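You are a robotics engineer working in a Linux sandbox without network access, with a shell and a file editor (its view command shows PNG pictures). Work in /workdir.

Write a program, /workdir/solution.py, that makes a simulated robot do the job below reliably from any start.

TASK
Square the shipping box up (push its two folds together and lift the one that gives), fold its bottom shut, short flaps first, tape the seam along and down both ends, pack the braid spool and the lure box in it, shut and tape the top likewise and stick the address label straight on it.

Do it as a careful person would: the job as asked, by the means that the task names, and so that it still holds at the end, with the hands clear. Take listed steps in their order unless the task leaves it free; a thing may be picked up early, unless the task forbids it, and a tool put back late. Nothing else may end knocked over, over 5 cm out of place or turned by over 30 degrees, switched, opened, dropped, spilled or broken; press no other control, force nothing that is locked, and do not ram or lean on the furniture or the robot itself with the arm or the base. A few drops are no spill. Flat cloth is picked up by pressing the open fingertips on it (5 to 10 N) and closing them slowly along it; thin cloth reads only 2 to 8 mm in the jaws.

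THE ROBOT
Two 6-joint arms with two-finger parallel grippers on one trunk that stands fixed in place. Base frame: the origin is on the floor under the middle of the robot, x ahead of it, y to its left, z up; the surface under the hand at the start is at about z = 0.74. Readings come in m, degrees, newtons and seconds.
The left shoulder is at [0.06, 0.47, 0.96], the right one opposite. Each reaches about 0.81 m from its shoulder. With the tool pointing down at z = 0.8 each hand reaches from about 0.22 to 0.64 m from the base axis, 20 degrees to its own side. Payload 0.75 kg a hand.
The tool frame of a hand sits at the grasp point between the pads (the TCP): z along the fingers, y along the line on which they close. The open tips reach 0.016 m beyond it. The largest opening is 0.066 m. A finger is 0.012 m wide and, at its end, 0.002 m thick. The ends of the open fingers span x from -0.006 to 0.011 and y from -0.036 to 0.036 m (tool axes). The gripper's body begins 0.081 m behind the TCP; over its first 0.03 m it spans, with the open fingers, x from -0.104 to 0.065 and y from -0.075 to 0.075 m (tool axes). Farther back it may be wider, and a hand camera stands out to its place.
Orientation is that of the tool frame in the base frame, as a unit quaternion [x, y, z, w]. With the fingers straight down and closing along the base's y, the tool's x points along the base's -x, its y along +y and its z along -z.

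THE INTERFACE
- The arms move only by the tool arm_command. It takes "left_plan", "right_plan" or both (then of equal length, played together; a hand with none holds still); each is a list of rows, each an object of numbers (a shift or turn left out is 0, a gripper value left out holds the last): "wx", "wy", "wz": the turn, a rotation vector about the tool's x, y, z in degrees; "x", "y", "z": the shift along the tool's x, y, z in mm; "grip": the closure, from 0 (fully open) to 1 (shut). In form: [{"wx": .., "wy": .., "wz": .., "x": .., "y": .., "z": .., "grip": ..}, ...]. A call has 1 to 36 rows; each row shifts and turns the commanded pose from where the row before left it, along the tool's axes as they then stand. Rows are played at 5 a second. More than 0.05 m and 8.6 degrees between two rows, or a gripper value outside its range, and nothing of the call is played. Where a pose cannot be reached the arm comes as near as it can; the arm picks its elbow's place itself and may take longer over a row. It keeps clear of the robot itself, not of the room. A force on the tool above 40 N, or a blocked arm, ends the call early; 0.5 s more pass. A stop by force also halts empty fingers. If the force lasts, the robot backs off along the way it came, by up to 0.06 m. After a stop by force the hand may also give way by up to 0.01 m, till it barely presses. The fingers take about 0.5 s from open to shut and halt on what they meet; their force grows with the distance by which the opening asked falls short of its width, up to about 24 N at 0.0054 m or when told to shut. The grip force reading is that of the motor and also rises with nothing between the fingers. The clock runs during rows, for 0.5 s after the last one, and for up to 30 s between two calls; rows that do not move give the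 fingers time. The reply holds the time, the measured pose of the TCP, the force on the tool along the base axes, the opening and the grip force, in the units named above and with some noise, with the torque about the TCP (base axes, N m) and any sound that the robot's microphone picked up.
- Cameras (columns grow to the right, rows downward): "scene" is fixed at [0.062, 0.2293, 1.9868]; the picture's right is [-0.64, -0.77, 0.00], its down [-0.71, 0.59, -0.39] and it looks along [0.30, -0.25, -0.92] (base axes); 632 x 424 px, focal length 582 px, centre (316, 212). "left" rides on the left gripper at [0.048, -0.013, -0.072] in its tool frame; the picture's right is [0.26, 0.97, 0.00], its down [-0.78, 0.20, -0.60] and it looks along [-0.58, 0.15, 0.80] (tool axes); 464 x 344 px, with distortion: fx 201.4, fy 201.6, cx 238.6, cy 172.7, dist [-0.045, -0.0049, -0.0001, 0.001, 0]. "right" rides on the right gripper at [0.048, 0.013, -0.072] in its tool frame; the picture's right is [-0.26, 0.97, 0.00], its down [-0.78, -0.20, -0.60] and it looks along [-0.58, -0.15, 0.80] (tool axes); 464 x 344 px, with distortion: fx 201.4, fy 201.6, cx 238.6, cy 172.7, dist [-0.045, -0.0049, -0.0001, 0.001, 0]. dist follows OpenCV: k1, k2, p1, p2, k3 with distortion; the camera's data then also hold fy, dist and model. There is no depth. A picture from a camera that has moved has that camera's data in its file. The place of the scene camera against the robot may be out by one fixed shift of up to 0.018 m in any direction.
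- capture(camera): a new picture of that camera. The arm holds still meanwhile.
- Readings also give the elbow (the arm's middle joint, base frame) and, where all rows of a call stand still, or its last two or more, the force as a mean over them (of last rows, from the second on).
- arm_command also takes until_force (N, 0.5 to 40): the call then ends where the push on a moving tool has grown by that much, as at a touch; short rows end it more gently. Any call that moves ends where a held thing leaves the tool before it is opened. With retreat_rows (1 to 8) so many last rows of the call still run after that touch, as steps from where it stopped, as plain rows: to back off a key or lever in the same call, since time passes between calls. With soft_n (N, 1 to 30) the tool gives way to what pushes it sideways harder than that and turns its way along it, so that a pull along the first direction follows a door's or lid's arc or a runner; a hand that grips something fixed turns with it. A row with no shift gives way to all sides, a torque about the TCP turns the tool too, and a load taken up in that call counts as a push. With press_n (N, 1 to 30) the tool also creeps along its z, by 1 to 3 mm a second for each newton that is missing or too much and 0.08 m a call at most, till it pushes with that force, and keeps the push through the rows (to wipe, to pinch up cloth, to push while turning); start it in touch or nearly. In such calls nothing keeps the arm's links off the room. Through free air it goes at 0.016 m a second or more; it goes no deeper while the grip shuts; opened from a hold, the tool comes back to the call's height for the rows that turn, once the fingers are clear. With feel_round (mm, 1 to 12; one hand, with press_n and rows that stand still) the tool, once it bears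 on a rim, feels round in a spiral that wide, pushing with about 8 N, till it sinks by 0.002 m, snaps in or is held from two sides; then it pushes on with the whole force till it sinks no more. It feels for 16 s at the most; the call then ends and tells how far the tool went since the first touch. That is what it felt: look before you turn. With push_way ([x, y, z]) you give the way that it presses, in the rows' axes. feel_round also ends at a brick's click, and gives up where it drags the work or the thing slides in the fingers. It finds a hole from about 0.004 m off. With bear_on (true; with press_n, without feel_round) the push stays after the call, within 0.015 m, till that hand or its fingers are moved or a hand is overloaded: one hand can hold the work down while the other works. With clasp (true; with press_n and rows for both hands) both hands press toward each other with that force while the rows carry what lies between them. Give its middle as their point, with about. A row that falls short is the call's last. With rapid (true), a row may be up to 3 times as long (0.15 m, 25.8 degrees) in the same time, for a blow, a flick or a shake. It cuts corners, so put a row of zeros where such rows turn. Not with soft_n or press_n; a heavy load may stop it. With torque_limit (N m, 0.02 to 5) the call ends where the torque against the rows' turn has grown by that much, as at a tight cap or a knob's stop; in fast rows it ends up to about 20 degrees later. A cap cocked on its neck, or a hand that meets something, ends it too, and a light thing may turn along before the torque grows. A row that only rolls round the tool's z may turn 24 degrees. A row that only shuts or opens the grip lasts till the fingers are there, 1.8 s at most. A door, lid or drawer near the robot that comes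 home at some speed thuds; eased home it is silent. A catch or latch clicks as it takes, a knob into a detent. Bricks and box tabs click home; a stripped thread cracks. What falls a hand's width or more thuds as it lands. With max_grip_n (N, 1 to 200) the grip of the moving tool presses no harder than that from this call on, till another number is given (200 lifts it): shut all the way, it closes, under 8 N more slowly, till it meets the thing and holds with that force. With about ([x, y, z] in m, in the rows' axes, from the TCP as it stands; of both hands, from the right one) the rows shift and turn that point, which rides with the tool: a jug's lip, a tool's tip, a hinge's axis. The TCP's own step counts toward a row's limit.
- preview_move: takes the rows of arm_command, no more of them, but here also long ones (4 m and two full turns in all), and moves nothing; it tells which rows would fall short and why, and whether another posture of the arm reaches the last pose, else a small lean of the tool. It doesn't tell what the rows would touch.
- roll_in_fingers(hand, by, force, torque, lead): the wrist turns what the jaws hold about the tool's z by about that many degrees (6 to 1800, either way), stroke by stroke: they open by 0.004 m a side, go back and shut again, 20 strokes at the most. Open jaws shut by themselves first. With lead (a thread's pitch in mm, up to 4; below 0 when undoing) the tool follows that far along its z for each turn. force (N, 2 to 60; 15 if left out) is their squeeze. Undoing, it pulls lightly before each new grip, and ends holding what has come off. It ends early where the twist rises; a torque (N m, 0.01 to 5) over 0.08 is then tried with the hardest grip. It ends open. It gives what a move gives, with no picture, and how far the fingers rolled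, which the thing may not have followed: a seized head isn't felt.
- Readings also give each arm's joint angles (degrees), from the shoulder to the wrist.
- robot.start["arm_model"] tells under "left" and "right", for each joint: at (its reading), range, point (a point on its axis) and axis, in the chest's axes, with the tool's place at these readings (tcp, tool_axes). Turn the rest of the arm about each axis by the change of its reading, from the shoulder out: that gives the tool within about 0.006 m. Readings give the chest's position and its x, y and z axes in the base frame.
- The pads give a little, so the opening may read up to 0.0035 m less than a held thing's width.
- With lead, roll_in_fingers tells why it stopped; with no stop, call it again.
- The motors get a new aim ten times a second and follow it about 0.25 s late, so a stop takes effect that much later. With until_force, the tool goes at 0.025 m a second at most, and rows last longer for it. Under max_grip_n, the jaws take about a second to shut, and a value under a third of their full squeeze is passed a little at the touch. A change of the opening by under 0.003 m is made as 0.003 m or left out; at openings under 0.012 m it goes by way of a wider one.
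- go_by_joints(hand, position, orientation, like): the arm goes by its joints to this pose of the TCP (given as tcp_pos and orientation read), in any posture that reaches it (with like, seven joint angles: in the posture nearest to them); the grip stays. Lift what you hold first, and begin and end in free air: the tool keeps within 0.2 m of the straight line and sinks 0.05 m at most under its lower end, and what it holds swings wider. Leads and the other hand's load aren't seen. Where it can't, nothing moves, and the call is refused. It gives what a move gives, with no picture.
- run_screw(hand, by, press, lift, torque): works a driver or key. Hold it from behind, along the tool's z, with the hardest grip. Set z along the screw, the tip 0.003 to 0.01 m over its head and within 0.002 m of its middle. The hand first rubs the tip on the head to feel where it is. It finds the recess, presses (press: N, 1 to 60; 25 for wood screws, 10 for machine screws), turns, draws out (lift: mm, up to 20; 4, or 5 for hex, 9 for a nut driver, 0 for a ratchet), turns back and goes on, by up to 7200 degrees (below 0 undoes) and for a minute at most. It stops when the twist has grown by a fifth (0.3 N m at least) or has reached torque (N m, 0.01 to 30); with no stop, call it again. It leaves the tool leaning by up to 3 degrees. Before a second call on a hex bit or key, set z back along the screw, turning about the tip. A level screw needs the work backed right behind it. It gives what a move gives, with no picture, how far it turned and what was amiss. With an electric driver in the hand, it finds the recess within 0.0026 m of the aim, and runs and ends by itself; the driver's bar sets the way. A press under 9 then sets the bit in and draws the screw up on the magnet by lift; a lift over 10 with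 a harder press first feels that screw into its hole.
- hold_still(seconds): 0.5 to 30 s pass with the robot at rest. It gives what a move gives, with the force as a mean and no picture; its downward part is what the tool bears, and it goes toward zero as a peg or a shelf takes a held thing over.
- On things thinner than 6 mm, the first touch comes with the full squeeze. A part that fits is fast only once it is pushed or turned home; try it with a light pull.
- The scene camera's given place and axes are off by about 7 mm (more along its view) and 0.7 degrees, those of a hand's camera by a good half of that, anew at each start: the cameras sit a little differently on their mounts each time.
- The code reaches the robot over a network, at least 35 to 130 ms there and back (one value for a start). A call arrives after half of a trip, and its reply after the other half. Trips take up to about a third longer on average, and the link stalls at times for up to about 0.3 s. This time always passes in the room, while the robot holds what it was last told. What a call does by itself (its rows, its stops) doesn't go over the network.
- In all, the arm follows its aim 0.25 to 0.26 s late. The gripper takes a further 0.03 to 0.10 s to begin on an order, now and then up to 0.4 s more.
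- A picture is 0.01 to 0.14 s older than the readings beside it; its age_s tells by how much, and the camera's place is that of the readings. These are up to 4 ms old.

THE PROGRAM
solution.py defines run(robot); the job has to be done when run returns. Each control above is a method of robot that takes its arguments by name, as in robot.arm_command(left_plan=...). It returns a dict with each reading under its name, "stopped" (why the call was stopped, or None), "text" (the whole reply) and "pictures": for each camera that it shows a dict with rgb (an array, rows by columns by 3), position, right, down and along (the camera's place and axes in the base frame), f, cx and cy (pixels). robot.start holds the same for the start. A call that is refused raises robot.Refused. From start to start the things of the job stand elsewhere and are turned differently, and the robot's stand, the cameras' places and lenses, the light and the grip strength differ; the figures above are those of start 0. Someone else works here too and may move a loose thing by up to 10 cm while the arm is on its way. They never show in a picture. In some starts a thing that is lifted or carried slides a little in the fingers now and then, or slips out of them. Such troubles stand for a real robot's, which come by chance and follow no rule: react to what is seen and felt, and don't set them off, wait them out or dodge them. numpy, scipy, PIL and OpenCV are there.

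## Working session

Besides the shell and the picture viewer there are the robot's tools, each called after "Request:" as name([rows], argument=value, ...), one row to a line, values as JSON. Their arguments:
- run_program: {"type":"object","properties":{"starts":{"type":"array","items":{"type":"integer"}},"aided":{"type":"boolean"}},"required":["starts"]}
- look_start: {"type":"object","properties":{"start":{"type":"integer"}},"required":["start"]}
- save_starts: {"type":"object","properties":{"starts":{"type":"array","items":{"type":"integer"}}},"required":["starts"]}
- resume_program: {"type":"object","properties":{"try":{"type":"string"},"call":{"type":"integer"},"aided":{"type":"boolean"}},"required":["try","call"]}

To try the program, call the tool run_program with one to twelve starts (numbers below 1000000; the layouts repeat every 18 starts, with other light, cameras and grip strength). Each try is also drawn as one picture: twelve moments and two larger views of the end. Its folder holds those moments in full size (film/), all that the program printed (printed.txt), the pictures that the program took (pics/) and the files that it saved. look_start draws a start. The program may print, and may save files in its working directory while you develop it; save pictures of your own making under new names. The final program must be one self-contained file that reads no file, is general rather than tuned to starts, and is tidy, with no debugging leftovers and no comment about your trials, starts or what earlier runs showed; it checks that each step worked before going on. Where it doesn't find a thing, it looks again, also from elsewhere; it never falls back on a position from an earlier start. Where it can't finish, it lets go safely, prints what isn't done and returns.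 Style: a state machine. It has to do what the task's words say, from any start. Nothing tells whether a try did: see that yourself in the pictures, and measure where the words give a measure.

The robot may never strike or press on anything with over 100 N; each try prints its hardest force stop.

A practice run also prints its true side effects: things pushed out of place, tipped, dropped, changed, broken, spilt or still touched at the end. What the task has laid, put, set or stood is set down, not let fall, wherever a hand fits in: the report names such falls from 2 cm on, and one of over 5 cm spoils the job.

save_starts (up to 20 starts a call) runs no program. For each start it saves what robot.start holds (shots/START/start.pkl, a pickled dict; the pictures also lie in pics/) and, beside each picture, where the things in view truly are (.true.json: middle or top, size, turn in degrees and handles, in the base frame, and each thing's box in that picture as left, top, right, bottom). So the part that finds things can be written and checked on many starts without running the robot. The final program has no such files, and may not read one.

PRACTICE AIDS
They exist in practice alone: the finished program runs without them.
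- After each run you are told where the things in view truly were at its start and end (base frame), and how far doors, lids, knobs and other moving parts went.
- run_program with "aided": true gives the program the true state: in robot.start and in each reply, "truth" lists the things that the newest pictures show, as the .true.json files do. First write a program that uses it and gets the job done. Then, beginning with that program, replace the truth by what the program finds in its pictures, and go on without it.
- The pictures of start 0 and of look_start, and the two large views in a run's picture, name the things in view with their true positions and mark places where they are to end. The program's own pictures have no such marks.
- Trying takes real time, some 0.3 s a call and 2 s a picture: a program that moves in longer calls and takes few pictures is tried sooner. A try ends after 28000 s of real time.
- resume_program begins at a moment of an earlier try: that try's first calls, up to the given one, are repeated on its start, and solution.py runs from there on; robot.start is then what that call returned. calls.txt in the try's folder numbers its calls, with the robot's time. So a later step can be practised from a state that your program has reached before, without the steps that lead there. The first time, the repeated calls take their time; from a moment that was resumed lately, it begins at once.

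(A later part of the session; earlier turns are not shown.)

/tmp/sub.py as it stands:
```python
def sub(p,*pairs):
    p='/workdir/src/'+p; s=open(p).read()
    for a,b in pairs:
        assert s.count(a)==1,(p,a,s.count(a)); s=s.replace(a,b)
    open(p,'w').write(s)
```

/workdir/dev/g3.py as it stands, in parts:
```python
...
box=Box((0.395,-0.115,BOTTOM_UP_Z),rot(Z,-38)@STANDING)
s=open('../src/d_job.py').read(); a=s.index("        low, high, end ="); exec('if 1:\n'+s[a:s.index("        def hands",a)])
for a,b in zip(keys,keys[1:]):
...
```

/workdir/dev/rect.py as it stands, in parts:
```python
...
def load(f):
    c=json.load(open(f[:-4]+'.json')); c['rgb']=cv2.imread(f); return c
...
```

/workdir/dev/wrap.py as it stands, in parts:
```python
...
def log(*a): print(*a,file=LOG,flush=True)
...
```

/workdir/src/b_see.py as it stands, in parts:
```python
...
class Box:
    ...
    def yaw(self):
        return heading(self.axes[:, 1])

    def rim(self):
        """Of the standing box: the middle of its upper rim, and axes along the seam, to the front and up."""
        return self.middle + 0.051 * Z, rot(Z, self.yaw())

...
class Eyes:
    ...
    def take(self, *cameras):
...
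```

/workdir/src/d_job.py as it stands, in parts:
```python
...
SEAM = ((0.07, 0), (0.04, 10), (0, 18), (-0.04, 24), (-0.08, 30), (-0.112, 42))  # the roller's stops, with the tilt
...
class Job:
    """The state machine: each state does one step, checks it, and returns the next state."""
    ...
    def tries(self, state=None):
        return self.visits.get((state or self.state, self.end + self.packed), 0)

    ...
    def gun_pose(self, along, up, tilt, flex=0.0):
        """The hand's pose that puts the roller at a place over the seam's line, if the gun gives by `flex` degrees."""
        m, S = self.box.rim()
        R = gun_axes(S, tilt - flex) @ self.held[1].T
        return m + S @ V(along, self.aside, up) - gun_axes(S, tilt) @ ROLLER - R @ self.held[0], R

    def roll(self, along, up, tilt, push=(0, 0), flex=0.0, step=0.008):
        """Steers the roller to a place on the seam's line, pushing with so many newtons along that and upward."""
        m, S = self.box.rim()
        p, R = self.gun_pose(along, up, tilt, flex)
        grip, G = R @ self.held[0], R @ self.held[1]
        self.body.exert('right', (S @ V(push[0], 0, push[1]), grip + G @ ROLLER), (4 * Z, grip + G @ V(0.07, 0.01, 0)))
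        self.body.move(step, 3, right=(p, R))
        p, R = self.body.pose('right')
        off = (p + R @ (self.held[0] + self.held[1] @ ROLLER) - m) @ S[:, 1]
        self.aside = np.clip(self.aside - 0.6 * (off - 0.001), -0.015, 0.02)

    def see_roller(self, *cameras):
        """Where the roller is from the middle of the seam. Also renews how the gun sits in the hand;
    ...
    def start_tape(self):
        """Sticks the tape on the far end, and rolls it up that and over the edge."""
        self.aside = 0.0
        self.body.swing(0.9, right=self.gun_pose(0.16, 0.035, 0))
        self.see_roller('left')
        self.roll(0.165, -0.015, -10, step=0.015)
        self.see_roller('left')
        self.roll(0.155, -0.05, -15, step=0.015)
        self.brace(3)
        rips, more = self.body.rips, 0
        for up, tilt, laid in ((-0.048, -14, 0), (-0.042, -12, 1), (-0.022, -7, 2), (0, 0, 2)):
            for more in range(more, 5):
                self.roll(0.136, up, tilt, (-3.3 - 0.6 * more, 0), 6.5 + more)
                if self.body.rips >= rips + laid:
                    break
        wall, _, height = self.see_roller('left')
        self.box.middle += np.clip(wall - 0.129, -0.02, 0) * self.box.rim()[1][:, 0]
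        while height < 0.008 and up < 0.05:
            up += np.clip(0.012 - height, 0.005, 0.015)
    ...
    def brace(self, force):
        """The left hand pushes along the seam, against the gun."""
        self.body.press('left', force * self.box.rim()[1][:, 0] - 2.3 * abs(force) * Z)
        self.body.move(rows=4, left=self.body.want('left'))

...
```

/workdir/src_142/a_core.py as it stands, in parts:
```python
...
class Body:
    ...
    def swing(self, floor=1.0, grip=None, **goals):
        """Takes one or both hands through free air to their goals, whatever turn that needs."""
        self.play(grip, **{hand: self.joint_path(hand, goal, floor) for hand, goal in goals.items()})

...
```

```bash
cd /workdir && grep -n "def by_seam" -A48 src/b_see.py; cat dev/rel.py; cat dev/mk.py
```

```text
409:def by_seam(box, picture):
410-    """The shut box, moved and turned onto the dark gap between its flaps if a picture shows that."""
411-    m, S = box.rim()
412-    yaws, across, along = np.arange(-7, 7, 0.25), np.arange(-0.025, 0.025, 0.00025), np.arange(-0.025, 0.07, 0.003)
413-    aside = across[:, None] + np.radians(yaws)[:, None, None] * along
414-    points = m + 0.002 * Z + along[:, None] * S[:, 0] + aside[..., None] * S[:, 1]
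415-    light = picture.sample(picture.rgb.sum(2), picture.project(points)) + 40
416-    dips = np.median(np.minimum(light[:, :-24], light[:, 24:]) / light[:, 12:-12], axis=2)
417-    i, j = np.unravel_index(dips.argmax(), dips.shape)
418-    if dips.max() < 1.03:
419-        return box
420-    return box.moved(box.middle + across[j + 12] * S[:, 1], rot(Z, yaws[i]) @ box.axes)
421-
422-
423-def tape_shown(pictures, rim, along, down):
424-    """Whether a picture shows tape at a place on the seam, or so far down an end of the box."""
425-    m, S = rim
426-    points = m + np.array([(along, across, 0.002 - down) for across in (-0.05, -0.008, 0.008, 0.05)]) @ S.T
427-    outward = S[:, 0] * np.sign(along) if down else Z
428-    for picture in pictures:
429-        ray = picture.pose[0] - points[1]
430-        if picture.f * (ray @ outward) / (ray @ ray) > 150 and picture.shows(points).all():
431-            warm = picture.sample(picture.colour('warm'), picture.project(points))
432-            if warm[1:3].mean() - warm[::3].max() > 0.1 and warm.min() > 0.08:
433-                return True
434-    return False
435-
436-
437-class Eyes:
438-    """Takes pictures and gives them their true poses."""
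439-
440-    ARM_SPREAD = V(1, 0.5, 0.5, 3, 3, 3, 0.004, 0.004, 0.003, 0.005, 0.005, 0.005, 0.3, 0.3, 0.3)
441-    SCENE_SPREAD = V(0.012, 0.012, 0.015, 0.7, 0.7, 0.7)
442-    FINGERTIPS = np.array([(0.0065, -0.033, 0.016), (0.0065, 0.033, 0.016)])
443-
444-    def __init__(self, body):
445-        self.body, self.tints, self.landmarks = body, {}, None
446-        self.errors = {'scene': np.zeros(6), 'left': np.zeros(15), 'right': np.zeros(15)}
447-
448-    def take(self, *cameras):
449-        pictures = []
450-        for camera in cameras:
451-            picture = Picture(camera, self.body.call('capture', camera=camera)['pictures'][camera],
452-                              self.tints.get(camera))
453-            self.tints[camera], picture.given = picture.tint, picture.pose
454-            if camera in HANDS:
455-                p, R = self.body.read_pose(camera)
456-                picture.q = self.body.read_joints(camera)
457-                picture.given = R.T @ (picture.pose[0] - p), R.T @ picture.pose[1]
exec(open('/workdir/dev/src.py').read())
import re,collections
from multiprocessing import Pool
def one(d):
    t,s=re.search(r'(\d+)_start(\d+)',d).groups(); out=[]
    try: L=open(d+'/log.txt').read().split('\n')
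    except OSError: return out
    state=None; Q=None
    for i,l in enumerate(L):
        if l.startswith('=='): state=l.split()[1]; k=0; end=l.split()[3]
        m=re.search(r' Q (-?\d+) (-?\d+) (-?\d+) tilt',l)
        if m: Q=V(*m.groups())
        if state=='start_tape' and l.endswith('cap left') and Q is not None:
            n=int(l.split()[0][1:])
            try: p=load(t,s,n); r=load(t,s,n-1)
            except OSError: return out
            b=truth_box(p); w=next((x for x in L[i:i+4] if 'roller' in x),None)
            if not b or not w: continue
            b=Box(b.middle,rot(Z,wrap(b.yaw()+35,180)-35)@STANDING,90,[90]*4+[0]*4)
            b2=by_seam(b,p); D.truth=p.truth; g=true_gun(r.tool)
            if not g: continue
            m_,S=b2.rim(); w=w.split(); held=V(*w[5:8])/1000,gun_tool(np.eye(3),float(w[8])).T
            pose=r.tool[0]+r.tool[1]@held[0],r.tool[1]@held[1]@rot(Z,g[3])
            (o,G),sh=GUN.fit([p],pose,(0.004,0.004,0.01,0,0,0),(16,8,4,3))
            rel=(o+G@ROLLER-m_)@S[:,1]*1000
            out.append((int(t),int(s),int(end),k,b2 is not b,(b2.middle-b.middle)@S[:,1]*1000,b2.yaw()-b.yaw(),rel,Q[1],float(w[2]),(o-pose[0])@S[:,1]*1000,sh,n)); k+=1
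    return out
A=np.array(sum(Pool(8).map(one,sorted(glob.glob('/workdir/runs/12[0-5]_start*')+glob.glob('/workdir/runs/1[34]*_start*'))),[]),float); np.save('/tmp/rel.npy',A)
print(len(A),'seam seen',A[:,4].mean()); B=A[A[:,4]>0]
def st(v): return f'{np.median(v):.1f}±{1.48*np.median(abs(v-np.median(v))):.1f}[{v.min():.0f},{v.max():.0f}]'
print('seam off',st(B[:,5]),'yaw',st(B[:,6]))
for k in range(6):
    C=B[B[:,3]==k]; print(k,len(C),'rel-Q',st(C[:,7]-C[:,8]),'prog-Q',st(C[:,9]-C[:,8]),'rel',st(C[:,7]),'left-kin',st(C[:,10]),'share',st(C[:,11]*100))
print('unseen',collections.Counter((int(a[0]),int(a[1]),int(a[2])) for a in A[A[:,4]==0]))
import sys,glob,pickle
# mk.py [final] [stop=state[:end]] [from=try:start:state[:end[:nth]]] [as=state]
src=''.join(open(f).read() for f in sorted(glob.glob('/workdir/src/[a-z]_*.py')))
A=dict((a.split('=')+[''])[:2] for a in sys.argv[1:])
if 'final' not in A:
    st=(A.get('stop','')+':0').split(':'); res=None
    if 'from' in A:
        t,s,state,*more=A['from'].split(':'); d=glob.glob(f'/workdir/runs/{int(t):03d}_start{s}')[0]; H=pickle.load(open(d+'/hist.pkl','rb'))
        ns=[n for n,(k,p) in H.items() if k==state and pickle.loads(p)[2]['end']==int((more+[0])[0])]; n=ns[int(more[1]) if len(more)>1 else 0]
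        res=(n,H[n][1],A.get('as')); print(d.split('/')[-1],n)
    src+=open('/workdir/dev/wrap.py').read()+f'\nSTOP={(st[0],int(st[1]))!r}\nRESUME={res!r}\n'
    if 'x' in A: src+=open('/workdir/dev/'+A['x']).read()
compile(src,'s','exec'); open('/workdir/solution.py','w').write(src)
```

```bash
cd /workdir && cat dev/wrap.py | head -120; cat dev/X dev/S; ls runs | tail -30
```

```text
# ======== development wrapper
import pickle,time
np.set_printoptions(suppress=True,linewidth=200)
LOG=open('log.txt','w')
def log(*a): print(*a,file=LOG,flush=True)
class D: n=0; truth=[]; job=None; hist={}; pics=[]; cpu=0
def mm(v): return ' '.join(str(int(round(x*1000))) for x in v)
def thing(name): return next((t for t in D.truth or [] if t['name']==name),None)
def true_box():
    T=D.truth or []
    W={t['name'].split()[2]:t for t in T if t['name'].startswith('shipping box') and t['name'].endswith('wall') and 'axis' in t}
    F={t['name'].split()[2]+t['name'].split()[3][0]:t for t in T if t['name'].startswith('shipping box') and t['name'].endswith('flap')}
    if not W or not F: return None
    k,w=next(iter(W.items())); x=-unit(w['axis']); al=w['now'] if k!='back' else 180-w['now']; fl=np.full(8,np.nan); out=[]
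    for name,t in F.items():
        ax=unit(t['axis']); ax=unit(ax-x*(ax@x)); side=name[:-1]; s=1 if name[-1]=='b' else -1; tdir=ax*s
        fl[(0 if s>0 else 4)+('front','left','back','right').index(side)]=t['now']
        y={'front':tdir,'back':-tdir,'left':rot(x,-(180-al))@tdir,'right':rot(x,al)@tdir}[side]
        B=np.column_stack([x,y,np.cross(x,y)]); d=V(0,-cosd(al),sind(al))*0.17; n=V(0,sind(al),cosd(al))*0.002
        m={'front':V(0,0,-.002),'back':d+V(0,0,0.002),'left':V(0,.12,0)+d/2+n,'right':V(0,-.12,0)+d/2-n}[side]
        out.append((V(*t['pivot'])-B@(m-d/2+V(-s*(0.051 if side in('front','back') else 0.047),0,0)),B))
    u,_,vt=np.linalg.svd(sum(o[1] for o in out))
    b=Box(np.mean([o[0] for o in out],0),u@vt,al,fl)
    return Box(b.middle,b.axes@rot(Z,180),180-al,fl[[4,7,6,5,0,3,2,1]]) if b.axes[2,0]>0.5 else b
def fl(b): return ' '.join('?' if np.isnan(v) else f'{v:.0f}' for v in b.flaps)
def boxline(b): return f"{mm(b.middle)} yaw {heading(b.axes[:,1]):.0f} up {b.axes[2,0]:.2f} c{b.corner:.0f} [{fl(b)}]"
def true_gun(tool,shift=0):
    t=thing('red tape gun')
    if not t: return None
    P,R=tool; c=V(*t['centre'])+shift; h=V(*t['handles'][0])+shift; gy=-R[:,1]; d=c-h; gx=unit(d-gy*(d@gy)); gz=np.cross(gx,gy)
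    de=math.degrees(math.atan2(d@gy,d@gx))-10.4; G=rot(gz,de)@np.column_stack([gx,gy,gz])
    return c+G@V(-0.05,-0.017,0),G,math.degrees(math.atan2(gx@R[:,0],gx@R[:,2])),de
_call=Body.call; D.was=''
def call(self,name,**kw):
    r=_call(self,name,**kw); D.n+=1
    if 'truth' in r: D.truth=r['truth']
    if name=='capture': log(f"#{D.n} cap {kw['camera']}"); return r
    hands=[h for h in HANDS if h+'_plan' in kw or kw.get('hand')==h]
    o=f"#{D.n} t{r['t']:.0f}"
    for h in hands: o+=f" |{h[0]} {mm(self.pose(h)[0])} e {mm(self.lag(h))} F {' '.join(f'{v:.0f}' for v in r[h+'_ft_force'])} w{self.opening(h)*1000:.1f} g{r[h+'_grip_force']:.0f}"
    if 'right' in hands and 0.015<self.opening('right')<0.03 and thing('red tape gun'):
        tool=self.pose('right'); g=true_gun(tool,getattr(D.job,'dev_shift',0)); o+=f" GUN {mm(tool[1].T@(g[0]-tool[0]))} psi {g[2]:.0f} de {g[3]:.0f}"
        b=true_box()
        if b and g[0][2]>0.9:
            m=b.middle+0.051*Z+getattr(D.job,'dev_shift',0); S=rot(Z,wrap(heading(b.axes[:,1])+35,180)-35); gx=S.T@g[1][:,0]
            o+=f" Q {mm(S.T@(g[0]+g[1]@V(0.19,-0.033,0.003)-m))} tilt {math.degrees(math.atan2(gx[0],-gx[2])):.0f} off {math.degrees(math.asin(gx[1])):.0f}"
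    for h,(a,b) in D.worst.items():
        if a<8: o+=f" SING{h[0]} {a:.0f}"
        if b<3: o+=f" LIM{h[0]} {b:.0f}"
    D.worst={}
    b=true_box(); now=boxline(b) if b else ''
    if D.job and D.job.state in('pick_item','place_item','pick_label','lay_label','press_label','make_room','turn_over'):
        for k in (['address label'] if 'label' in D.job.state else ['braid spool','lure box']):
            t=thing(k); v=t and f" {k[:1].upper()} {mm(t['centre'])} y{t['yaw']:.0f} t{t['tilt']:.0f}"
            if v and v!=D.__dict__.get(k): o+=v; setattr(D,k,v)
    if now!=D.was: o+=' || '+now
    D.was=now; log(o)
    extra=[l for l in r['text'].split('\n') if not l.startswith(('t:','left_','right_','chest','left joints','right joints','stops so far','stopped in'))]
    if extra or r['stopped']: log('    !!',str(r['stopped'])[:150],str(extra)[:260])
    return r
Body.call=call
_aim=Arm.aim; D.worst={}
def aim(self,pose):
    r=_aim(self,pose); a,b=D.worst.get(self.hand,(99,99)); D.worst[self.hand]=min(a,self.q[4]),min(b,margin(self.hand,pose)); return r
Arm.aim=aim
_take=Eyes.take
def take(self,*cams):
    ps=_take(self,*cams)
    for p in ps: pickle.dump((p.camera,np.clip(p.rgb,0,255).astype('u1'),p.f,p.centre,p.pose,getattr(p,'tool',None),p.screens,D.truth),open(f'p{D.n-len(ps)+1+ps.index(p):04d}.pkl','wb'))
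    return ps
Eyes.take=take
_fit=Shape.fit
def fit(self,pictures,values,spread,*a,**k):
    r=_fit(self,pictures,values,spread,*a,**k); log(f"      fit {self.colour} share {r[1]:.2f}"); return r
Shape.fit=fit
_see=Job.see_box
def see(self,*a,**k):
    b=_see(self,*a,**k); t=true_box()
    if t and not hasattr(self,'dev_shift'): self.dev_shift=(b.middle-t.middle)*V(1,1,0)
    log('      seen',boxline(b),*(('ERR',mm(b.middle-t.middle),turn_of(b.axes@t.axes.T).round(1),f'c{b.corner-t.corner:.0f}') if t else ())); return b
Job.see_box=see
_roller=Job.see_roller
def roller(self,*a):
    r=_roller(self,*a); log('      roller',mm(r),'held',mm(self.held[0]),round(math.degrees(math.acos(self.held[1][2,0]))),'aside',round(self.aside*1000)); return r
Job.see_roller=roller
_tfit=Thing.refit
def tfit(self,*a):
    r=_tfit(self,*a); log('      thing',mm(r[0][0]),round(heading(r[0][1][:,0]))); return r
Thing.refit=tfit
_gas=Job.gripped_as_seen
def gas(self,hand,thing,pose):
    f=thing.fit; o=[]
    def g(*a):
        r=f(*a); o.append(f"{(r[0][0]-pose[0])@pose[1][:,0]*1000:.0f}/{r[1]:.2f}"); return r
    thing.fit=g; r=_gas(self,hand,thing,pose); del thing.fit; log('      GAS',hand,*o,r); return r
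Job.gripped_as_seen=gas
_ts=tape_shown
def tape_shown(p,rim,a,d):
    r=_ts(p,rim,a,d)
    if not r: log('      TAPE missing',round(a*1000),round(d*1000),r)
    return r
_step=Job.step
def step(self,state):
    robot=self.body.robot; last=self.body.last; self.body.robot=None; self.body.last=None
    D.hist[D.n]=(state,pickle.dumps(Job.__dict__ and flatten(self))); self.body.robot=robot; self.body.last=last; pickle.dump(D.hist,open('hist.pkl','wb'))
    log(f"== {state} end {self.end} at call {D.n} cpu {time.process_time():.0f}")
    if state==STOP[0] and self.end==STOP[1]: return None
    r=_step(self,state)
    if r=='recover': log('   TROUBLE in',state)
    if state=='survey':
        for k,e in self.eyes.errors.items(): log('   ',k,(e*np.where(np.abs(Eyes.ARM_SPREAD[-len(e):])<0.1,1000,1)).round(1))
    return r
Job.step=step
def flatten(o):
    if type(o).__name__ in('Job','Body','Eyes','Arm','Box','Gun'): return ('@',type(o).__name__,{k:flatten(v) for k,v in o.__dict__.items() if not(isinstance(o,Eyes) and k=='body') and k not in('seen','pictures')})
    if isinstance(o,Item): return ('@item',(list(ITEMS)+sum(FALLEN.values(),[])).index(o))
    if isinstance(o,dict): return {k:flatten(v) for k,v in o.items()}
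    return o
def restore(o,into=None):
#!/bin/bash
awk -v lo=$3 -v hi=$4 '/^#/{n=substr($1,2)+0} n>=lo&&n<=hi' /workdir/runs/$1_start$2/log.txt | grep -v ' cap \|  fit \|roller' | sed -E 's/ t[0-9]+ \|r [-0-9]+ [-0-9]+ [-0-9]+//; s/ \|\|.*//; s/ +!! None//; s/ F [-0-9]* [-0-9]* [-0-9]*//; s/GUN //' | sed -E ':a;N;$!ba;s/\n \[.heard: ([a-z, ]*).\]/ <\1>/g' | cut -c1-130
#!/usr/bin/env python3
# S try : one summary per start
import sys,glob,re,itertools
for d in sorted(glob.glob(f'/workdir/runs/{int(sys.argv[1]):03d}_start*'),key=lambda d:int(d.split('start')[1])):
    if len(sys.argv)>2 and d.split('start')[1] not in sys.argv[2:]: continue
    L=open(d+'/log.txt').read().split('\n'); out=[]; n=''
    for l in L:
        if l.startswith('#'): n=l.split()[0]
        if l.startswith('=='): w=l.split(); out.append(''.join(x[:2].title() for x in w[1].split('_'))+w[6])
        m=re.search(r'SING. -?\d+|LIM. -([3-9]|\d\d)',l)
        if m: out.append('('+m[0].replace(' ','')+')')
        if '!!' in l:
            if 'heard' in l:
                h=set(re.findall(r'[a-z]+',l.split('heard')[1]))-{'rip','snap'}
                if h: out.append('('+n+','.join(h)+')')
            if 'None' not in l or 'reach' in l: out.append('('+n+l[7:75]+')')
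        if 'TAPE' in l: out.append('(T'+','.join(l.split()[2:])[:-3]+')')
        if 'TROUBLE' in l: out.append('('+l.strip()[:60]+')')
    print(d.split('start')[1]+':',' '.join(k for k,_ in itertools.groupby(out)),n,'|',open(d+'/printed.txt').read().strip()[-200:].replace('\n',' '))
137_start234
137_start235
138_start228
139_start228
140_start17
140_start220
140_start224
140_start225
140_start232
140_start235
140_start42
140_start66
140_start79
140_start8
141_start232
142_start236
142_start237
142_start238
142_start239
142_start240
142_start241
142_start242
142_start243
142_start244
142_start245
142_start246
142_start247
143_start79
144_start79
145_start232
```

```bash
cd /workdir && time python3 dev/rel.py
```

```text
673 seam seen 0.826151560178306
seam off -1.2±3.3[-9,20] yaw -0.2±0.4[-2,1]
0 109 rel-Q 3.3±2.0[-99,8] prog-Q 2.0±3.0[-102,16] rel 11.5±8.8[-7,39] left-kin -0.8±1.2[-5,2] share 53.6±6.2[0,78]
1 112 rel-Q 3.5±1.8[-75,8] prog-Q 2.0±3.0[-86,17] rel 1.1±2.5[-21,23] left-kin -0.4±1.0[-6,7] share 50.2±4.6[5,60]
2 107 rel-Q -0.2±3.8[-65,5] prog-Q 0.0±3.0[-58,12] rel -0.2±3.4[-21,30] left-kin -1.7±2.3[-7,3] share 45.0±9.0[2,69]
3 107 rel-Q 1.4±2.2[-43,7] prog-Q 1.0±3.0[-33,14] rel 6.7±3.2[-13,15] left-kin -1.3±1.6[-5,3] share 45.8±8.4[1,62]
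4 109 rel-Q -0.1±3.2[-41,7] prog-Q 1.0±3.0[-32,9] rel -1.6±3.2[-16,8] left-kin -2.0±1.8[-8,4] share 36.0±8.9[1,53]
5 12 rel-Q -0.8±2.5[-34,5] prog-Q 0.0±3.7[-23,4] rel -1.3±2.9[-6,8] left-kin -3.3±1.9[-6,1] share 36.9±5.6[1,50]
unseen Counter({(140, 232, 0): 46, (137, 228, 0): 18, (137, 232, 0): 14, (120, 68, 0): 9, (120, 69, 1): 6, (120, 80, 1): 5, (137, 232, 1): 5, (122, 68, 1): 4, (137, 233, 0): 3, (140, 220, 1): 3, (125, 85, 1): 2, (137, 234, 1): 2})
real	1m0.856s
user	1m46.568s
sys	0m6.056s
```

```bash
cd /workdir && python3 -c "
import numpy as np
np.set_printoptions(suppress=True,linewidth=200,precision=1)
A=np.load('/tmp/rel.npy')
for t,s in ((140,232),(137,232),(137,228)):
    B=A[(A[:,0]==t)&(A[:,1]==s)]; print(B[:12])
C=A[(A[:,3]<2)&(abs(A[:,9]-A[:,8]-2)>7)]; print(C)
"; dev/X 140 232 200 240
```

```text
[[140.  232.    0.    0.    1.    2.2  -0.8   2.1  -2.   13.   -2.    0.5 206. ]
 [140.  232.    0.    1.    1.    2.3   0.  -13.2 -17.    0.   -2.4   0.5 209. ]
 [140.  232.    0.    2.    1.    2.    0.  -20.6 -21.  -10.    1.1   0.1 221. ]
 [140.  232.    0.    3.    1.    2.5  -0.5  -7.6  -6.    3.   -4.6   0.4 224. ]
 [140.  232.    0.    4.    1.    2.2  -0.7 -14.6 -12.   -6.   -5.1   0.2 230. ]
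 [140.  232.    0.    0.    1.    0.7  -0.3   8.7   6.   10.   -4.7   0.5 312. ]
 [140.  232.    0.    1.    0.    0.    0.    1.7  -4.   -1.   -2.3   0.5 315. ]
 [140.  232.    0.    2.    0.    0.    0.  -14.6 -13.  -18.    1.    0.1 327. ]
 [140.  232.    0.    3.    0.    0.    0.  -23.   -9.  -27.    3.4   0.2 330. ]
 [140.  232.    0.    4.    0.    0.    0.   -4.2   9.   -1.   -1.9   0.1 336. ]
 [140.  232.    0.    0.    0.    0.    0.   10.4   7.   11.   -4.5   0.5 420. ]
 [140.  232.    0.    1.    0.    0.    0.    4.3  -1.    2.   -1.8   0.5 423. ]]
[[137.  232.    0.    0.    1.    1.2  -0.5   0.1  -3.   12.   -0.9   0.5 207. ]
 [137.  232.    0.    1.    1.    1.2  -0.5 -11.  -15.    1.   -0.3   0.4 210. ]
 [137.  232.    0.    2.    1.    1.5   0.2 -19.  -18.   -8.    0.8   0.1 222. ]
 [137.  232.    0.    3.    1.    1.2   0.3 -10.2  -5.    3.   -4.9   0.3 225. ]
 [137.  232.    0.    4.    1.    1.5  -0.5 -16.5 -15.   -9.    1.8   0.3 231. ]
 [137.  232.    0.    0.    1.    0.2  -0.2  16.1  12.   16.   -1.1   0.5 317. ]
 [137.  232.    0.    1.    1.    0.2  -0.2   1.1  -3.    1.    0.    0.5 320. ]
 [137.  232.    0.    2.    0.    0.    0.    2.5  -2.    2.   -2.    0.4 328. ]
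 [137.  232.    0.    3.    0.    0.    0.   12.8   7.   14.   -1.2   0.4 331. ]
 [137.  232.    0.    4.    0.    0.    0.   -7.1  -9.   -6.    1.1   0.2 337. ]
 [137.  232.    0.    0.    0.    0.    0.   -2.6  -2.    0.   -5.9   0.5 448. ]
 [137.  232.    0.    1.    0.    0.    0.    1.7  -3.    0.   -0.7   0.4 451. ]]
[[137.  228.    0.    0.    1.   -3.5  -0.8  14.2 113.   11.    0.    0.  265. ]
 [137.  228.    0.    1.    1.   -3.5  -0.8  22.9  98.   12.    7.1   0.1 268. ]
 [137.  228.    0.    2.    1.   -3.    0.7  30.3  95.   37.    3.4   0.  280. ]
 [137.  228.    0.    3.    1.   -3.7  -0.2   8.3  51.   18.    2.2   0.  286. ]
 [137.  228.    0.    4.    1.   -3.7  -0.8   6.1  47.   15.    3.9   0.  291. ]
 [137.  228.    0.    5.    1.   -3.7   0.    7.5  42.   19.    1.3   0.  296. ]
 [137.  228.    0.    0.    1.   -2.2  -1.2   9.2  12.    8.   -3.6   0.5 382. ]
 [137.  228.    0.    1.    1.   -2.2  -1.2   9.9   6.    3.   -0.8   0.4 385. ]
 [137.  228.    0.    2.    1.   -2.2  -1.2   0.1   3.   -2.   -5.    0.3 393. ]
 [137.  228.    0.    3.    1.   -2.   -1.8  11.4  10.    8.    1.    0.3 396. ]
 [137.  228.    0.    4.    1.   -2.   -0.8  -1.6   0.   -2.   -0.1   0.3 402. ]
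 [137.  228.    0.    0.    0.    0.    0.    6.7  12.    9.   -4.3   0.6 486. ]]
[[120.   68.    0.    0.    0.    0.    0.   35.2  34.   26.   -0.6   0.5 215. ]
 [120.   68.    0.    1.    0.    0.    0.    3.5   3.   -4.   -5.1   0.4 218. ]
 [120.   68.    0.    0.    0.    0.    0.   15.2  17.   10.   -4.    0.5 321. ]
 [120.   68.    0.    1.    0.    0.    0.    5.9   3.   -3.   -0.5   0.4 324. ]
 [121.   68.    0.    1.    1.   -0.5   0.2   4.7   5.   -1.   -1.    0.6 253. ]
 [137.  228.    0.    0.    1.   -3.5  -0.8  14.2 113.   11.    0.    0.  265. ]
 [137.  228.    0.    1.    1.   -3.5  -0.8  22.9  98.   12.    7.1   0.1 268. ]
 [137.  232.    0.    0.    1.    1.2  -0.5   0.1  -3.   12.   -0.9   0.5 207. ]
 [137.  232.    0.    1.    1.    1.2  -0.5 -11.  -15.    1.   -0.3   0.4 210. ]
 [137.  232.    1.    0.    1.    0.7  -0.5   7.1   1.   16.   -0.1   0.5 804. ]
 [137.  232.    1.    1.    1.    1.   -0.8  -9.9 -14.   -1.    0.    0.5 807. ]
 [140.  232.    0.    0.    1.    2.2  -0.8   2.1  -2.   13.   -2.    0.5 206. ]
 [140.  232.    0.    1.    1.    2.3   0.  -13.2 -17.    0.   -2.4   0.5 209. ]
 [140.  235.    0.    0.    1.   -0.2  -0.8  13.    8.   24.   -0.8   0.6 203. ]
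 [140.  235.    0.    1.    1.   -0.2  -0.8 -12.2 -17.    0.    0.3   0.5 206. ]
 [140.   42.    0.    0.    1.    2.    0.5  -3.7  -6.    7.   -2.9   0.6 209. ]
 [140.   42.    0.    1.    1.    2.    0.3  -7.5 -13.   -2.   -0.7   0.5 212. ]
 [140.   42.    1.    0.    1.    1.   -0.3  -1.4  -9.    6.   -1.1   0.6 437. ]
 [140.   42.    1.    1.    1.    1.    0.   -7.5 -15.   -2.   -0.5   0.5 440. ]
 [141.  232.    0.    0.    1.    2.    0.2  -0.3  -2.   12.   -2.6   0.5 206. ]
 [141.  232.    0.    1.    1.    2.    0.2 -14.  -16.    0.    0.4   0.5 209. ]
 [145.  232.    0.    0.    1.    2.   -0.3   0.5  -2.   13.   -2.3   0.5 206. ]
 [145.  232.    0.    1.    1.    2.    0.  -13.7 -14.   -1.    0.5   0.5 209. ]]
#200 e -1 -1 0 w22.0 g9 8 -1 -2 psi 40 de 0 Q 436 -72 -153 tilt 28 off 29
#201 e -2 -1 0 w21.9 g20 8 0 -2 psi 41 de -1 Q 438 -73 -152 tilt 29 off 29
#202 e 1 0 -2 w21.9 g20 8 0 -2 psi 40 de 0 Q 316 -190 0 tilt 29 off 29
== start_tape end 0 at call 202 cpu 35
#203 e -1 -5 -2 w21.9 g20 11 0 -4 psi 40 de 0 Q 151 -9 34 tilt -3 off 2
#204 e 1 2 1 w21.9 g20 10 -1 -4 psi 40 de -0 Q 161 -2 35 tilt 0 off 2
#207 e 1 -2 3 w21.9 g20 11 -1 -4 psi 40 de -0 Q 168 -17 -9 tilt -10 off -0
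#210 e 1 -1 3 w21.9 g20 11 0 -3 psi 40 de 0 Q 158 -15 -45 tilt -14 off -0
#211 t471 |l 397 -112 947 e 5 -4 18 w65.9 g0
#212 e -1 1 -6 w23.8 g20 12 0 -2 psi 40 de 7 Q 135 -17 -52 tilt -14 off -1
#213 e -1 0 -9 w23.8 g20 11 0 -2 psi 40 de 7 Q 136 -17 -48 tilt -12 off -2
#214 e -3 3 -1 w24.5 g20 12 -1 -3 psi 41 de 8 Q 136 -14 -41 tilt -11 off -1
#215 e -4 6 1 w25.3 g20 11 -2 -2 psi 41 de 10 Q 137 -12 -41 tilt -10 off -2
#216 e -6 10 2 w26.7 g20 11 -3 -2 psi 42 de 12 Q 137 -16 -41 tilt -10 off -3
#217 e -8 11 0 w28.1 g20 11 -3 -3 psi 43 de 14 Q 135 -23 -43 tilt -9 off -4
#218 e -6 10 -5 w28.1 g20 11 -3 -2 psi 43 de 13 Q 135 -23 -26 tilt -5 off -5
#219 e -5 10 -8 w28.1 g21 11 -3 -2 psi 43 de 14 Q 136 -21 -5 tilt 2 off -5
#222 e -5 12 -4 w21.8 g18 17 0 -2 psi 42 de 1 Q 111 -6 14 tilt -0 off -2
#225 t486 |l 389 -115 947 e -2 -8 18 w65.9 g0
#226 e 3 3 -4 w21.8 g18 17 0 -3 psi 42 de 1 Q 105 -9 19 tilt 2 off -1
#227 e 3 0 -3 w21.8 g18 17 0 -2 psi 42 de 0 Q 101 -13 15 tilt 1 off -1 <rip>
#228 e 2 -1 0 w21.8 g18 17 0 -3 psi 43 de -1 Q 73 -12 15 tilt 1 off -1 <rip>
== finish_tape end 0 at call 230 cpu 37
#231 t492 |l 384 -103 973 e 0 -2 -5 w65.9 g0
#232 t495 |l 405 -36 971 e 2 1 2 w65.9 g0
#233 t496 |l 403 -39 947 e 0 -3 16 w66.0 g0
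      seen 391 -112 876 yaw -34 up -1.00 c87 [90 90 90 90 0 0 0 0] ERR 5 1 0 [0.  0.  1.9] c-0
#235 e 1 -2 -1 w21.8 g18 16 1 -3 psi 45 de -0 Q 44 -6 15 tilt 10 off -2 <rip, rip>
#236 e 1 -1 0 w21.8 g18 16 1 -4 psi 46 de -0 Q 1 -7 15 tilt 18 off -2 <rip>
#238 e 3 -2 -2 w21.9 g18 16 2 -4 psi 46 de 3 Q -30 -8 15 tilt 27 off -2 <rip>
#239 e 3 -1 0 w22.0 g18 16 2 -4 psi 45 de 3 Q -72 -7 15 tilt 33 off -2 <rip>
```

```bash
cd /workdir && cat /tmp/sub.py; cat > /tmp/e1.py <<'EOF'
exec(open('/tmp/sub.py').read())
sub('d_job.py',
("""        self.body.swing(0.9, right=self.gun_pose(0.16, 0.035, 0))
        self.see_roller('left')
""","""        self.body.swing(0.9, right=self.gun_pose(0.16, 0.035, 0))
        if not self.tries('finish_tape'):
            self.box = by_seam(self.box, *self.eyes.take('left'))
        self.see_roller('left')
"""),
("0.6 * (off - 0.001)","0.6 * (off - 0.003)"),
("""        self.brace(3)
        rips, more""","""        self.brace(3)
        self.aside += 0.005
        rips, more"""),
)
EOF
python3 /tmp/e1.py; cat > dev/x_side.py <<'EOF'
_rs=Job.roll_seam
def rs(self):
    self.eyes.take('left'); _rs(self)
Job.roll_seam=rs
_bs=by_seam
def by_seam(box,p):
    b=_bs(box,p); log('      SEAM',b is not box,round((b.middle-box.middle)@box.rim()[1][:,1]*1000,1),round(b.yaw()-box.yaw(),1)); return b
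EOF
python3 dev/mk.py from=140:232:start_tape:0 stop=turn_over:0 x=x_side.py
```

```text
def sub(p,*pairs):
    p='/workdir/src/'+p; s=open(p).read()
    for a,b in pairs:
        assert s.count(a)==1,(p,a,s.count(a)); s=s.replace(a,b)
    open(p,'w').write(s)
140_start232 202
```

Request:
resume_program(try="140_start232", call=202, aided=true)

```text
start 232: the program ran to its end; ended at 583 s after 84 calls; force stops 0; side effects: none; picture: runs/146_start232/film.png
truly, at the start (base frame, m): shipping box middle [0.463, -0.073, 0.742], turned -73.0 degrees; braid spool middle [0.438, 0.17, 0.76], turned 127.0 degrees; shipping box inside top [0.42, -0.086, 0.828], turned -73.0 degrees; lure box middle [0.329, 0.174, 0.757], turned -110.0 degrees; address label middle [0.553, 0.155, 0.815], turned -93.0 degrees; label feeder middle [0.579, 0.153, 0.777], turned -93.0 degrees; shipping box left wall middle [0.453, -0.04, 0.749], turned to 2.0 degrees (shut 90.0, open 0.0); shipping box left bottom flap middle [0.367, -0.066, 0.749], turned to 0.0 degrees (shut 90.0, open 0.0); shipping box front bottom flap middle [0.373, -0.101, 0.742], turned to 0.0 degrees (shut 90.0, open 0.0); shipping box left top flap middle [0.539, -0.014, 0.749], turned to 0.0 degrees (shut 90.0, open 0.0); shipping box back bottom flap middle [0.423, -0.263, 0.752], turned to 0.0 degrees (shut 90.0, open 0.0); shipping box front top flap middle [0.553, -0.046, 0.742], turned to 0.0 degrees (shut 90.0, open 0.0); shipping box right bottom flap middle [0.437, -0.296, 0.745], turned to -0.0 degrees (shut 90.0, open 0.0); shipping box back wall middle [0.513, -0.236, 0.752], turned to 178.0 degrees (shut 90.0, open 0.0); shipping box back top flap middle [0.602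, -0.208, 0.752], turned to 0.0 degrees (shut 90.0, open 0.0); black crank grip middle [0.48, 0.535, 0.766], turned -90.0 degrees
truly, at the end (base frame, m): shipping box middle [0.441, -0.043, 0.876], turned 145.0 degrees; braid spool middle [0.438, 0.17, 0.76], turned 127.0 degrees; shipping box inside top [0.391, -0.114, 0.921], turned 145.0 degrees; lure box middle [0.329, 0.174, 0.757], turned -110.0 degrees; address label middle [0.553, 0.155, 0.815], turned -93.0 degrees; shipping box left bottom flap middle [0.453, -0.156, 0.923], turned to 90.0 degrees (shut 90.0, open 0.0); shipping box left wall middle [0.487, -0.183, 0.876], turned to 87.8 degrees (shut 90.0, open 0.0); shipping box right bottom flap middle [0.323, -0.068, 0.923], turned to 90.0 degrees (shut 90.0, open 0.0); shipping box right wall middle [0.288, -0.042, 0.876], turned to 87.8 degrees (shut 90.0, open 0.0); shipping box front bottom flap middle [0.416, -0.078, 0.927], turned to 90.3 degrees (shut 90.0, open 0.0); shipping box back bottom flap middle [0.36, -0.146, 0.927], turned to 90.2 degrees (shut 90.0, open 0.0); shipping box back wall middle [0.335, -0.181, 0.876], turned to 92.2 degrees (shut 90.0, open 0.0); shipping box left top flap middle [0.488, -0.183, 0.787], turned to -1.2 degrees (shut 90.0, open 0.0); shipping box right top flap middle [0.289, -0.042, 0.787], turned to 0.6 degrees (shut 90.0, open 0.0); shipping box back top flap middle [0.336, -0.18, 0.783], turned to 1.4 degrees (shut 90.0, open 0.0); red tape gun middle [0.524, -0.417, 0.769], turned 14.0 degrees
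truly, parts that move: shipping box left wall turns from 90 (shut) to 0 (open) degrees: 2 at the start, 2 to 87.8 on the way, 87.8 at the end; shipping box left bottom flap turns from 90 (shut) to 0 (open) degrees: 0 at the start, 0 to 90 on the way, 90 at the end; shipping box front bottom flap turns from 90 (shut) to 0 (open) degrees: 0 at the start, 0 to 90.3 on the way, 90.3 at the end; shipping box left top flap turns from 90 (shut) to 0 (open) degrees: 0 at the start, -1.2 to 0 on the way, -1.2 at the end; shipping box back bottom flap turns from 90 (shut) to 0 (open) degrees: 0 at the start, 0 to 90.3 on the way, 90.2 at the end; shipping box front top flap turns from 90 (shut) to 0 (open) degrees: 0 at the start, 0 to 2.3 on the way, 2.2 at the end; shipping box right bottom flap turns from 90 (shut) to 0 (open) degrees: -0 at the start, -0 to 90 on the way, 90 at the end; shipping box back wall turns from 90 (shut) to 0 (open) degrees: 178 at the start, 92.2 to 178 on the way, 92.2 at the end
Not done: pack the box, fold the top shut, tape the top, stick the label on
```

```bash
cd /workdir && dev/X 146 232 200 262; grep -n "cap left" runs/146_start232/log.txt; cat dev/v.py
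```

```text
#203 e -1 -5 -2 w21.9 g20 11 0 -4 psi 40 de 0 Q 151 -9 35 tilt -3 off 2
#204 e 2 1 1 w21.9 g19 11 0 -4 psi 40 de -0 Q 161 -2 35 tilt 0 off 2
      SEAM True 2.5 3.5
#208 e 1 -2 2 w21.9 g20 10 0 -4 psi 40 de 0 Q 171 -2 -9 tilt -9 off -1
#211 e 1 -1 3 w21.9 g20 10 0 -3 psi 40 de -0 Q 158 1 -44 tilt -15 off -0
#212 t471 |l 397 -112 947 e 5 -4 18 w65.9 g0
#213 e -2 0 0 w23.6 g20 12 0 -2 psi 40 de 7 Q 138 2 -47 tilt -13 off -1 <rip>
#214 e -1 1 -9 w23.8 g20 11 0 -3 psi 40 de 8 Q 138 1 -49 tilt -11 off -2
#215 e -1 1 -8 w23.8 g20 11 0 -2 psi 40 de 8 Q 138 -1 -28 tilt -6 off -2 <rip>
#216 e 0 2 -7 w23.8 g20 11 0 -2 psi 40 de 7 Q 137 1 -5 tilt 1 off -2 <rip>
#219 e -4 11 -6 w21.8 g20 13 1 -2 psi 41 de -0 Q 109 9 15 tilt -2 off -0
#222 t480 |l 391 -115 947 e -1 -7 18 w65.9 g0
#223 e 4 2 -4 w21.8 g19 13 0 -3 psi 41 de -0 Q 104 1 19 tilt 0 off -1
#224 e 2 0 -3 w21.8 g20 13 0 -3 psi 41 de -0 Q 102 -4 15 tilt 1 off -1 <rip>
#225 e 2 -2 0 w21.8 g19 13 0 -2 psi 41 de -0 Q 77 -2 15 tilt 1 off -1 <rip>
== finish_tape end 0 at call 227 cpu 2
#228 t487 |l 383 -103 974 e -1 -1 -4 w65.9 g0
#229 t489 |l 404 -34 971 e 2 1 2 w65.9 g0
#230 t490 |l 403 -36 947 e 1 -1 16 w66.0 g0
      seen 391 -112 876 yaw -33 up -1.00 c87 [90 90 90 90 0 0 0 0] ERR 4 1 0 [0.  0.  2.2] c-0
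#233 e 3 -2 -2 w21.8 g20 12 1 -3 psi 41 de -1 Q 45 1 15 tilt 10 off -1 <rip>
#234 e 4 -2 0 w21.8 g20 13 2 -3 psi 41 de 0 Q 5 2 15 tilt 19 off 0 <rip>
#236 e 5 -3 -1 w21.9 g20 12 2 -3 psi 40 de 1 Q -32 1 15 tilt 25 off 1 <rip>
#237 e 4 -2 1 w21.9 g20 13 2 -4 psi 40 de 1 Q -74 2 15 tilt 31 off 1 <rip>
#239 e 3 0 0 w22.0 g20 13 2 -4 psi 41 de 1 Q -111 -3 14 tilt 43 off 1 <rip, rip>
#240 e 1 1 1 w22.0 g20 13 2 -5 psi 41 de 2 Q -123 0 14 tilt 54 off 1
#241 e 0 -1 -4 w21.8 g19 12 2 -5 psi 42 de -0 Q -143 -10 -6 tilt 59 off -0
#242 e 5 -3 -3 w21.8 g20 12 2 -5 psi 42 de -0 Q -138 -10 -19 tilt 66 off -1
#243 t510 |l 402 -38 947 e 1 -3 16 w65.3 g0
#244 e 5 -3 -2 w22.2 g20 13 1 -5 psi 42 de -2 Q -138 -8 -21 tilt 66 off -1
#246 e 3 -3 -2 w22.3 g20 13 1 -5 psi 42 de -2 Q -138 -8 -21 tilt 66 off -1
#248 e 4 -3 -3 w22.6 g20 13 2 -4 psi 43 de -3 Q -137 -12 -24 tilt 66 off -2
#250 e 7 -4 -5 w23.3 g20 13 2 -5 psi 43 de -5 Q -137 -13 -31 tilt 64 off -3
#252 e 7 -4 -6 w23.8 g20 13 2 -4 psi 44 de -7 Q -137 -15 -35 tilt 62 off -4 <rip>
#254 e 7 -4 0 w23.8 g20 13 2 -5 psi 43 de -7 Q -138 -13 -41 tilt 62 off -3 <rip>
#256 e 7 -4 -2 w23.8 g20 14 2 -4 psi 43 de -7 Q -136 -12 -52 tilt 63 off -3
#258 e 7 -4 -1 w23.8 g21 13 2 -4 psi 43 de -7 Q -137 -14 -61 tilt 62 off -3
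#260 e 6 -4 -3 w23.8 g20 13 2 -4 psi 43 de -7 Q -137 -12 -65 tilt 62 off -3
#262 e 7 -5 -1 w24.2 g20 14 2 -4 psi 44 de -7 Q -136 -15 -69 tilt 62 off -4
4:#205 cap left
7:#207 cap left
12:#210 cap left
25:#218 cap left
30:#221 cap left
40:#227 cap left
51:#232 cap left
145:#285 cap left
from src import *
# v.py try start n n n [b] [c3] [s1.0]
a=sys.argv[3:]; o={x[0]:x[1:] for x in a if x[0].isalpha()}; N=numbers(*sys.argv[1:3]); ns=[]
for x in a:
    if x[0]=='-': ns+=N[int(x):]
    elif ':' in x: lo,hi=map(int,x.split(':')); ns+=[n for n in N if lo<=n<=hi]
    elif x[0].isdigit(): ns.append(int(x))
ims=[]
for n in ns:
    p=load(*sys.argv[1:3],n); b=truth_box(p) if 'b' in o else None; s=float(o.get('s',1))*(0.78 if p.camera=='scene' else 1)
    if 'k' in o and p.camera[0] not in o['k']: continue
    ims.append(overlay(p,b and b.shape(),b and b.values(),s,f'{n} {p.camera}'))
sheet(ims,int(o.get('c',3)))
```

```bash
cd /workdir && cd dev && python3 v.py 146 232 205 232 285 c3 s1.2; cd ..; ls -t /tmp/*.png | head -2; tail -12 runs/146_start232/log.txt | cut -c1-150
```

```text
/tmp/a.png
/tmp/ends.png
      fit red share 0.69
      thing 484 -446 769 14
== check_tape end 0 at call 281 cpu 5
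#282 t576 |l 233 14 1041 e -1 -2 -1 F -2 7 -3 w65.9 g0 |r 533 -281 1053 e 20 -71 28 F -11 -4 -4 w65.9 g0 LIMr 1 || 388 -112 876 yaw -35 up -1.00 c88 [
#283 t582 |l 233 14 1041 e -1 -2 -1 F -2 8 -3 w65.9 g0 |r 514 -208 1022 e 0 2 -3 F 14 5 4 w65.9 g0 || 388 -112 876 yaw -35 up -1.00 c88 [90 90 90 90 2
#284 cap scene
#285 cap left
#286 cap right
      fit card share 0.74
      fit card share 0.73
      seen 392 -112 876 yaw -35 up -1.00 c87 [87 90 90 90 0 0 0 0] ERR 4 0 0 [0.  0.  0.1] c-0
== turn_over end 0 at call 286 cpu 7
```

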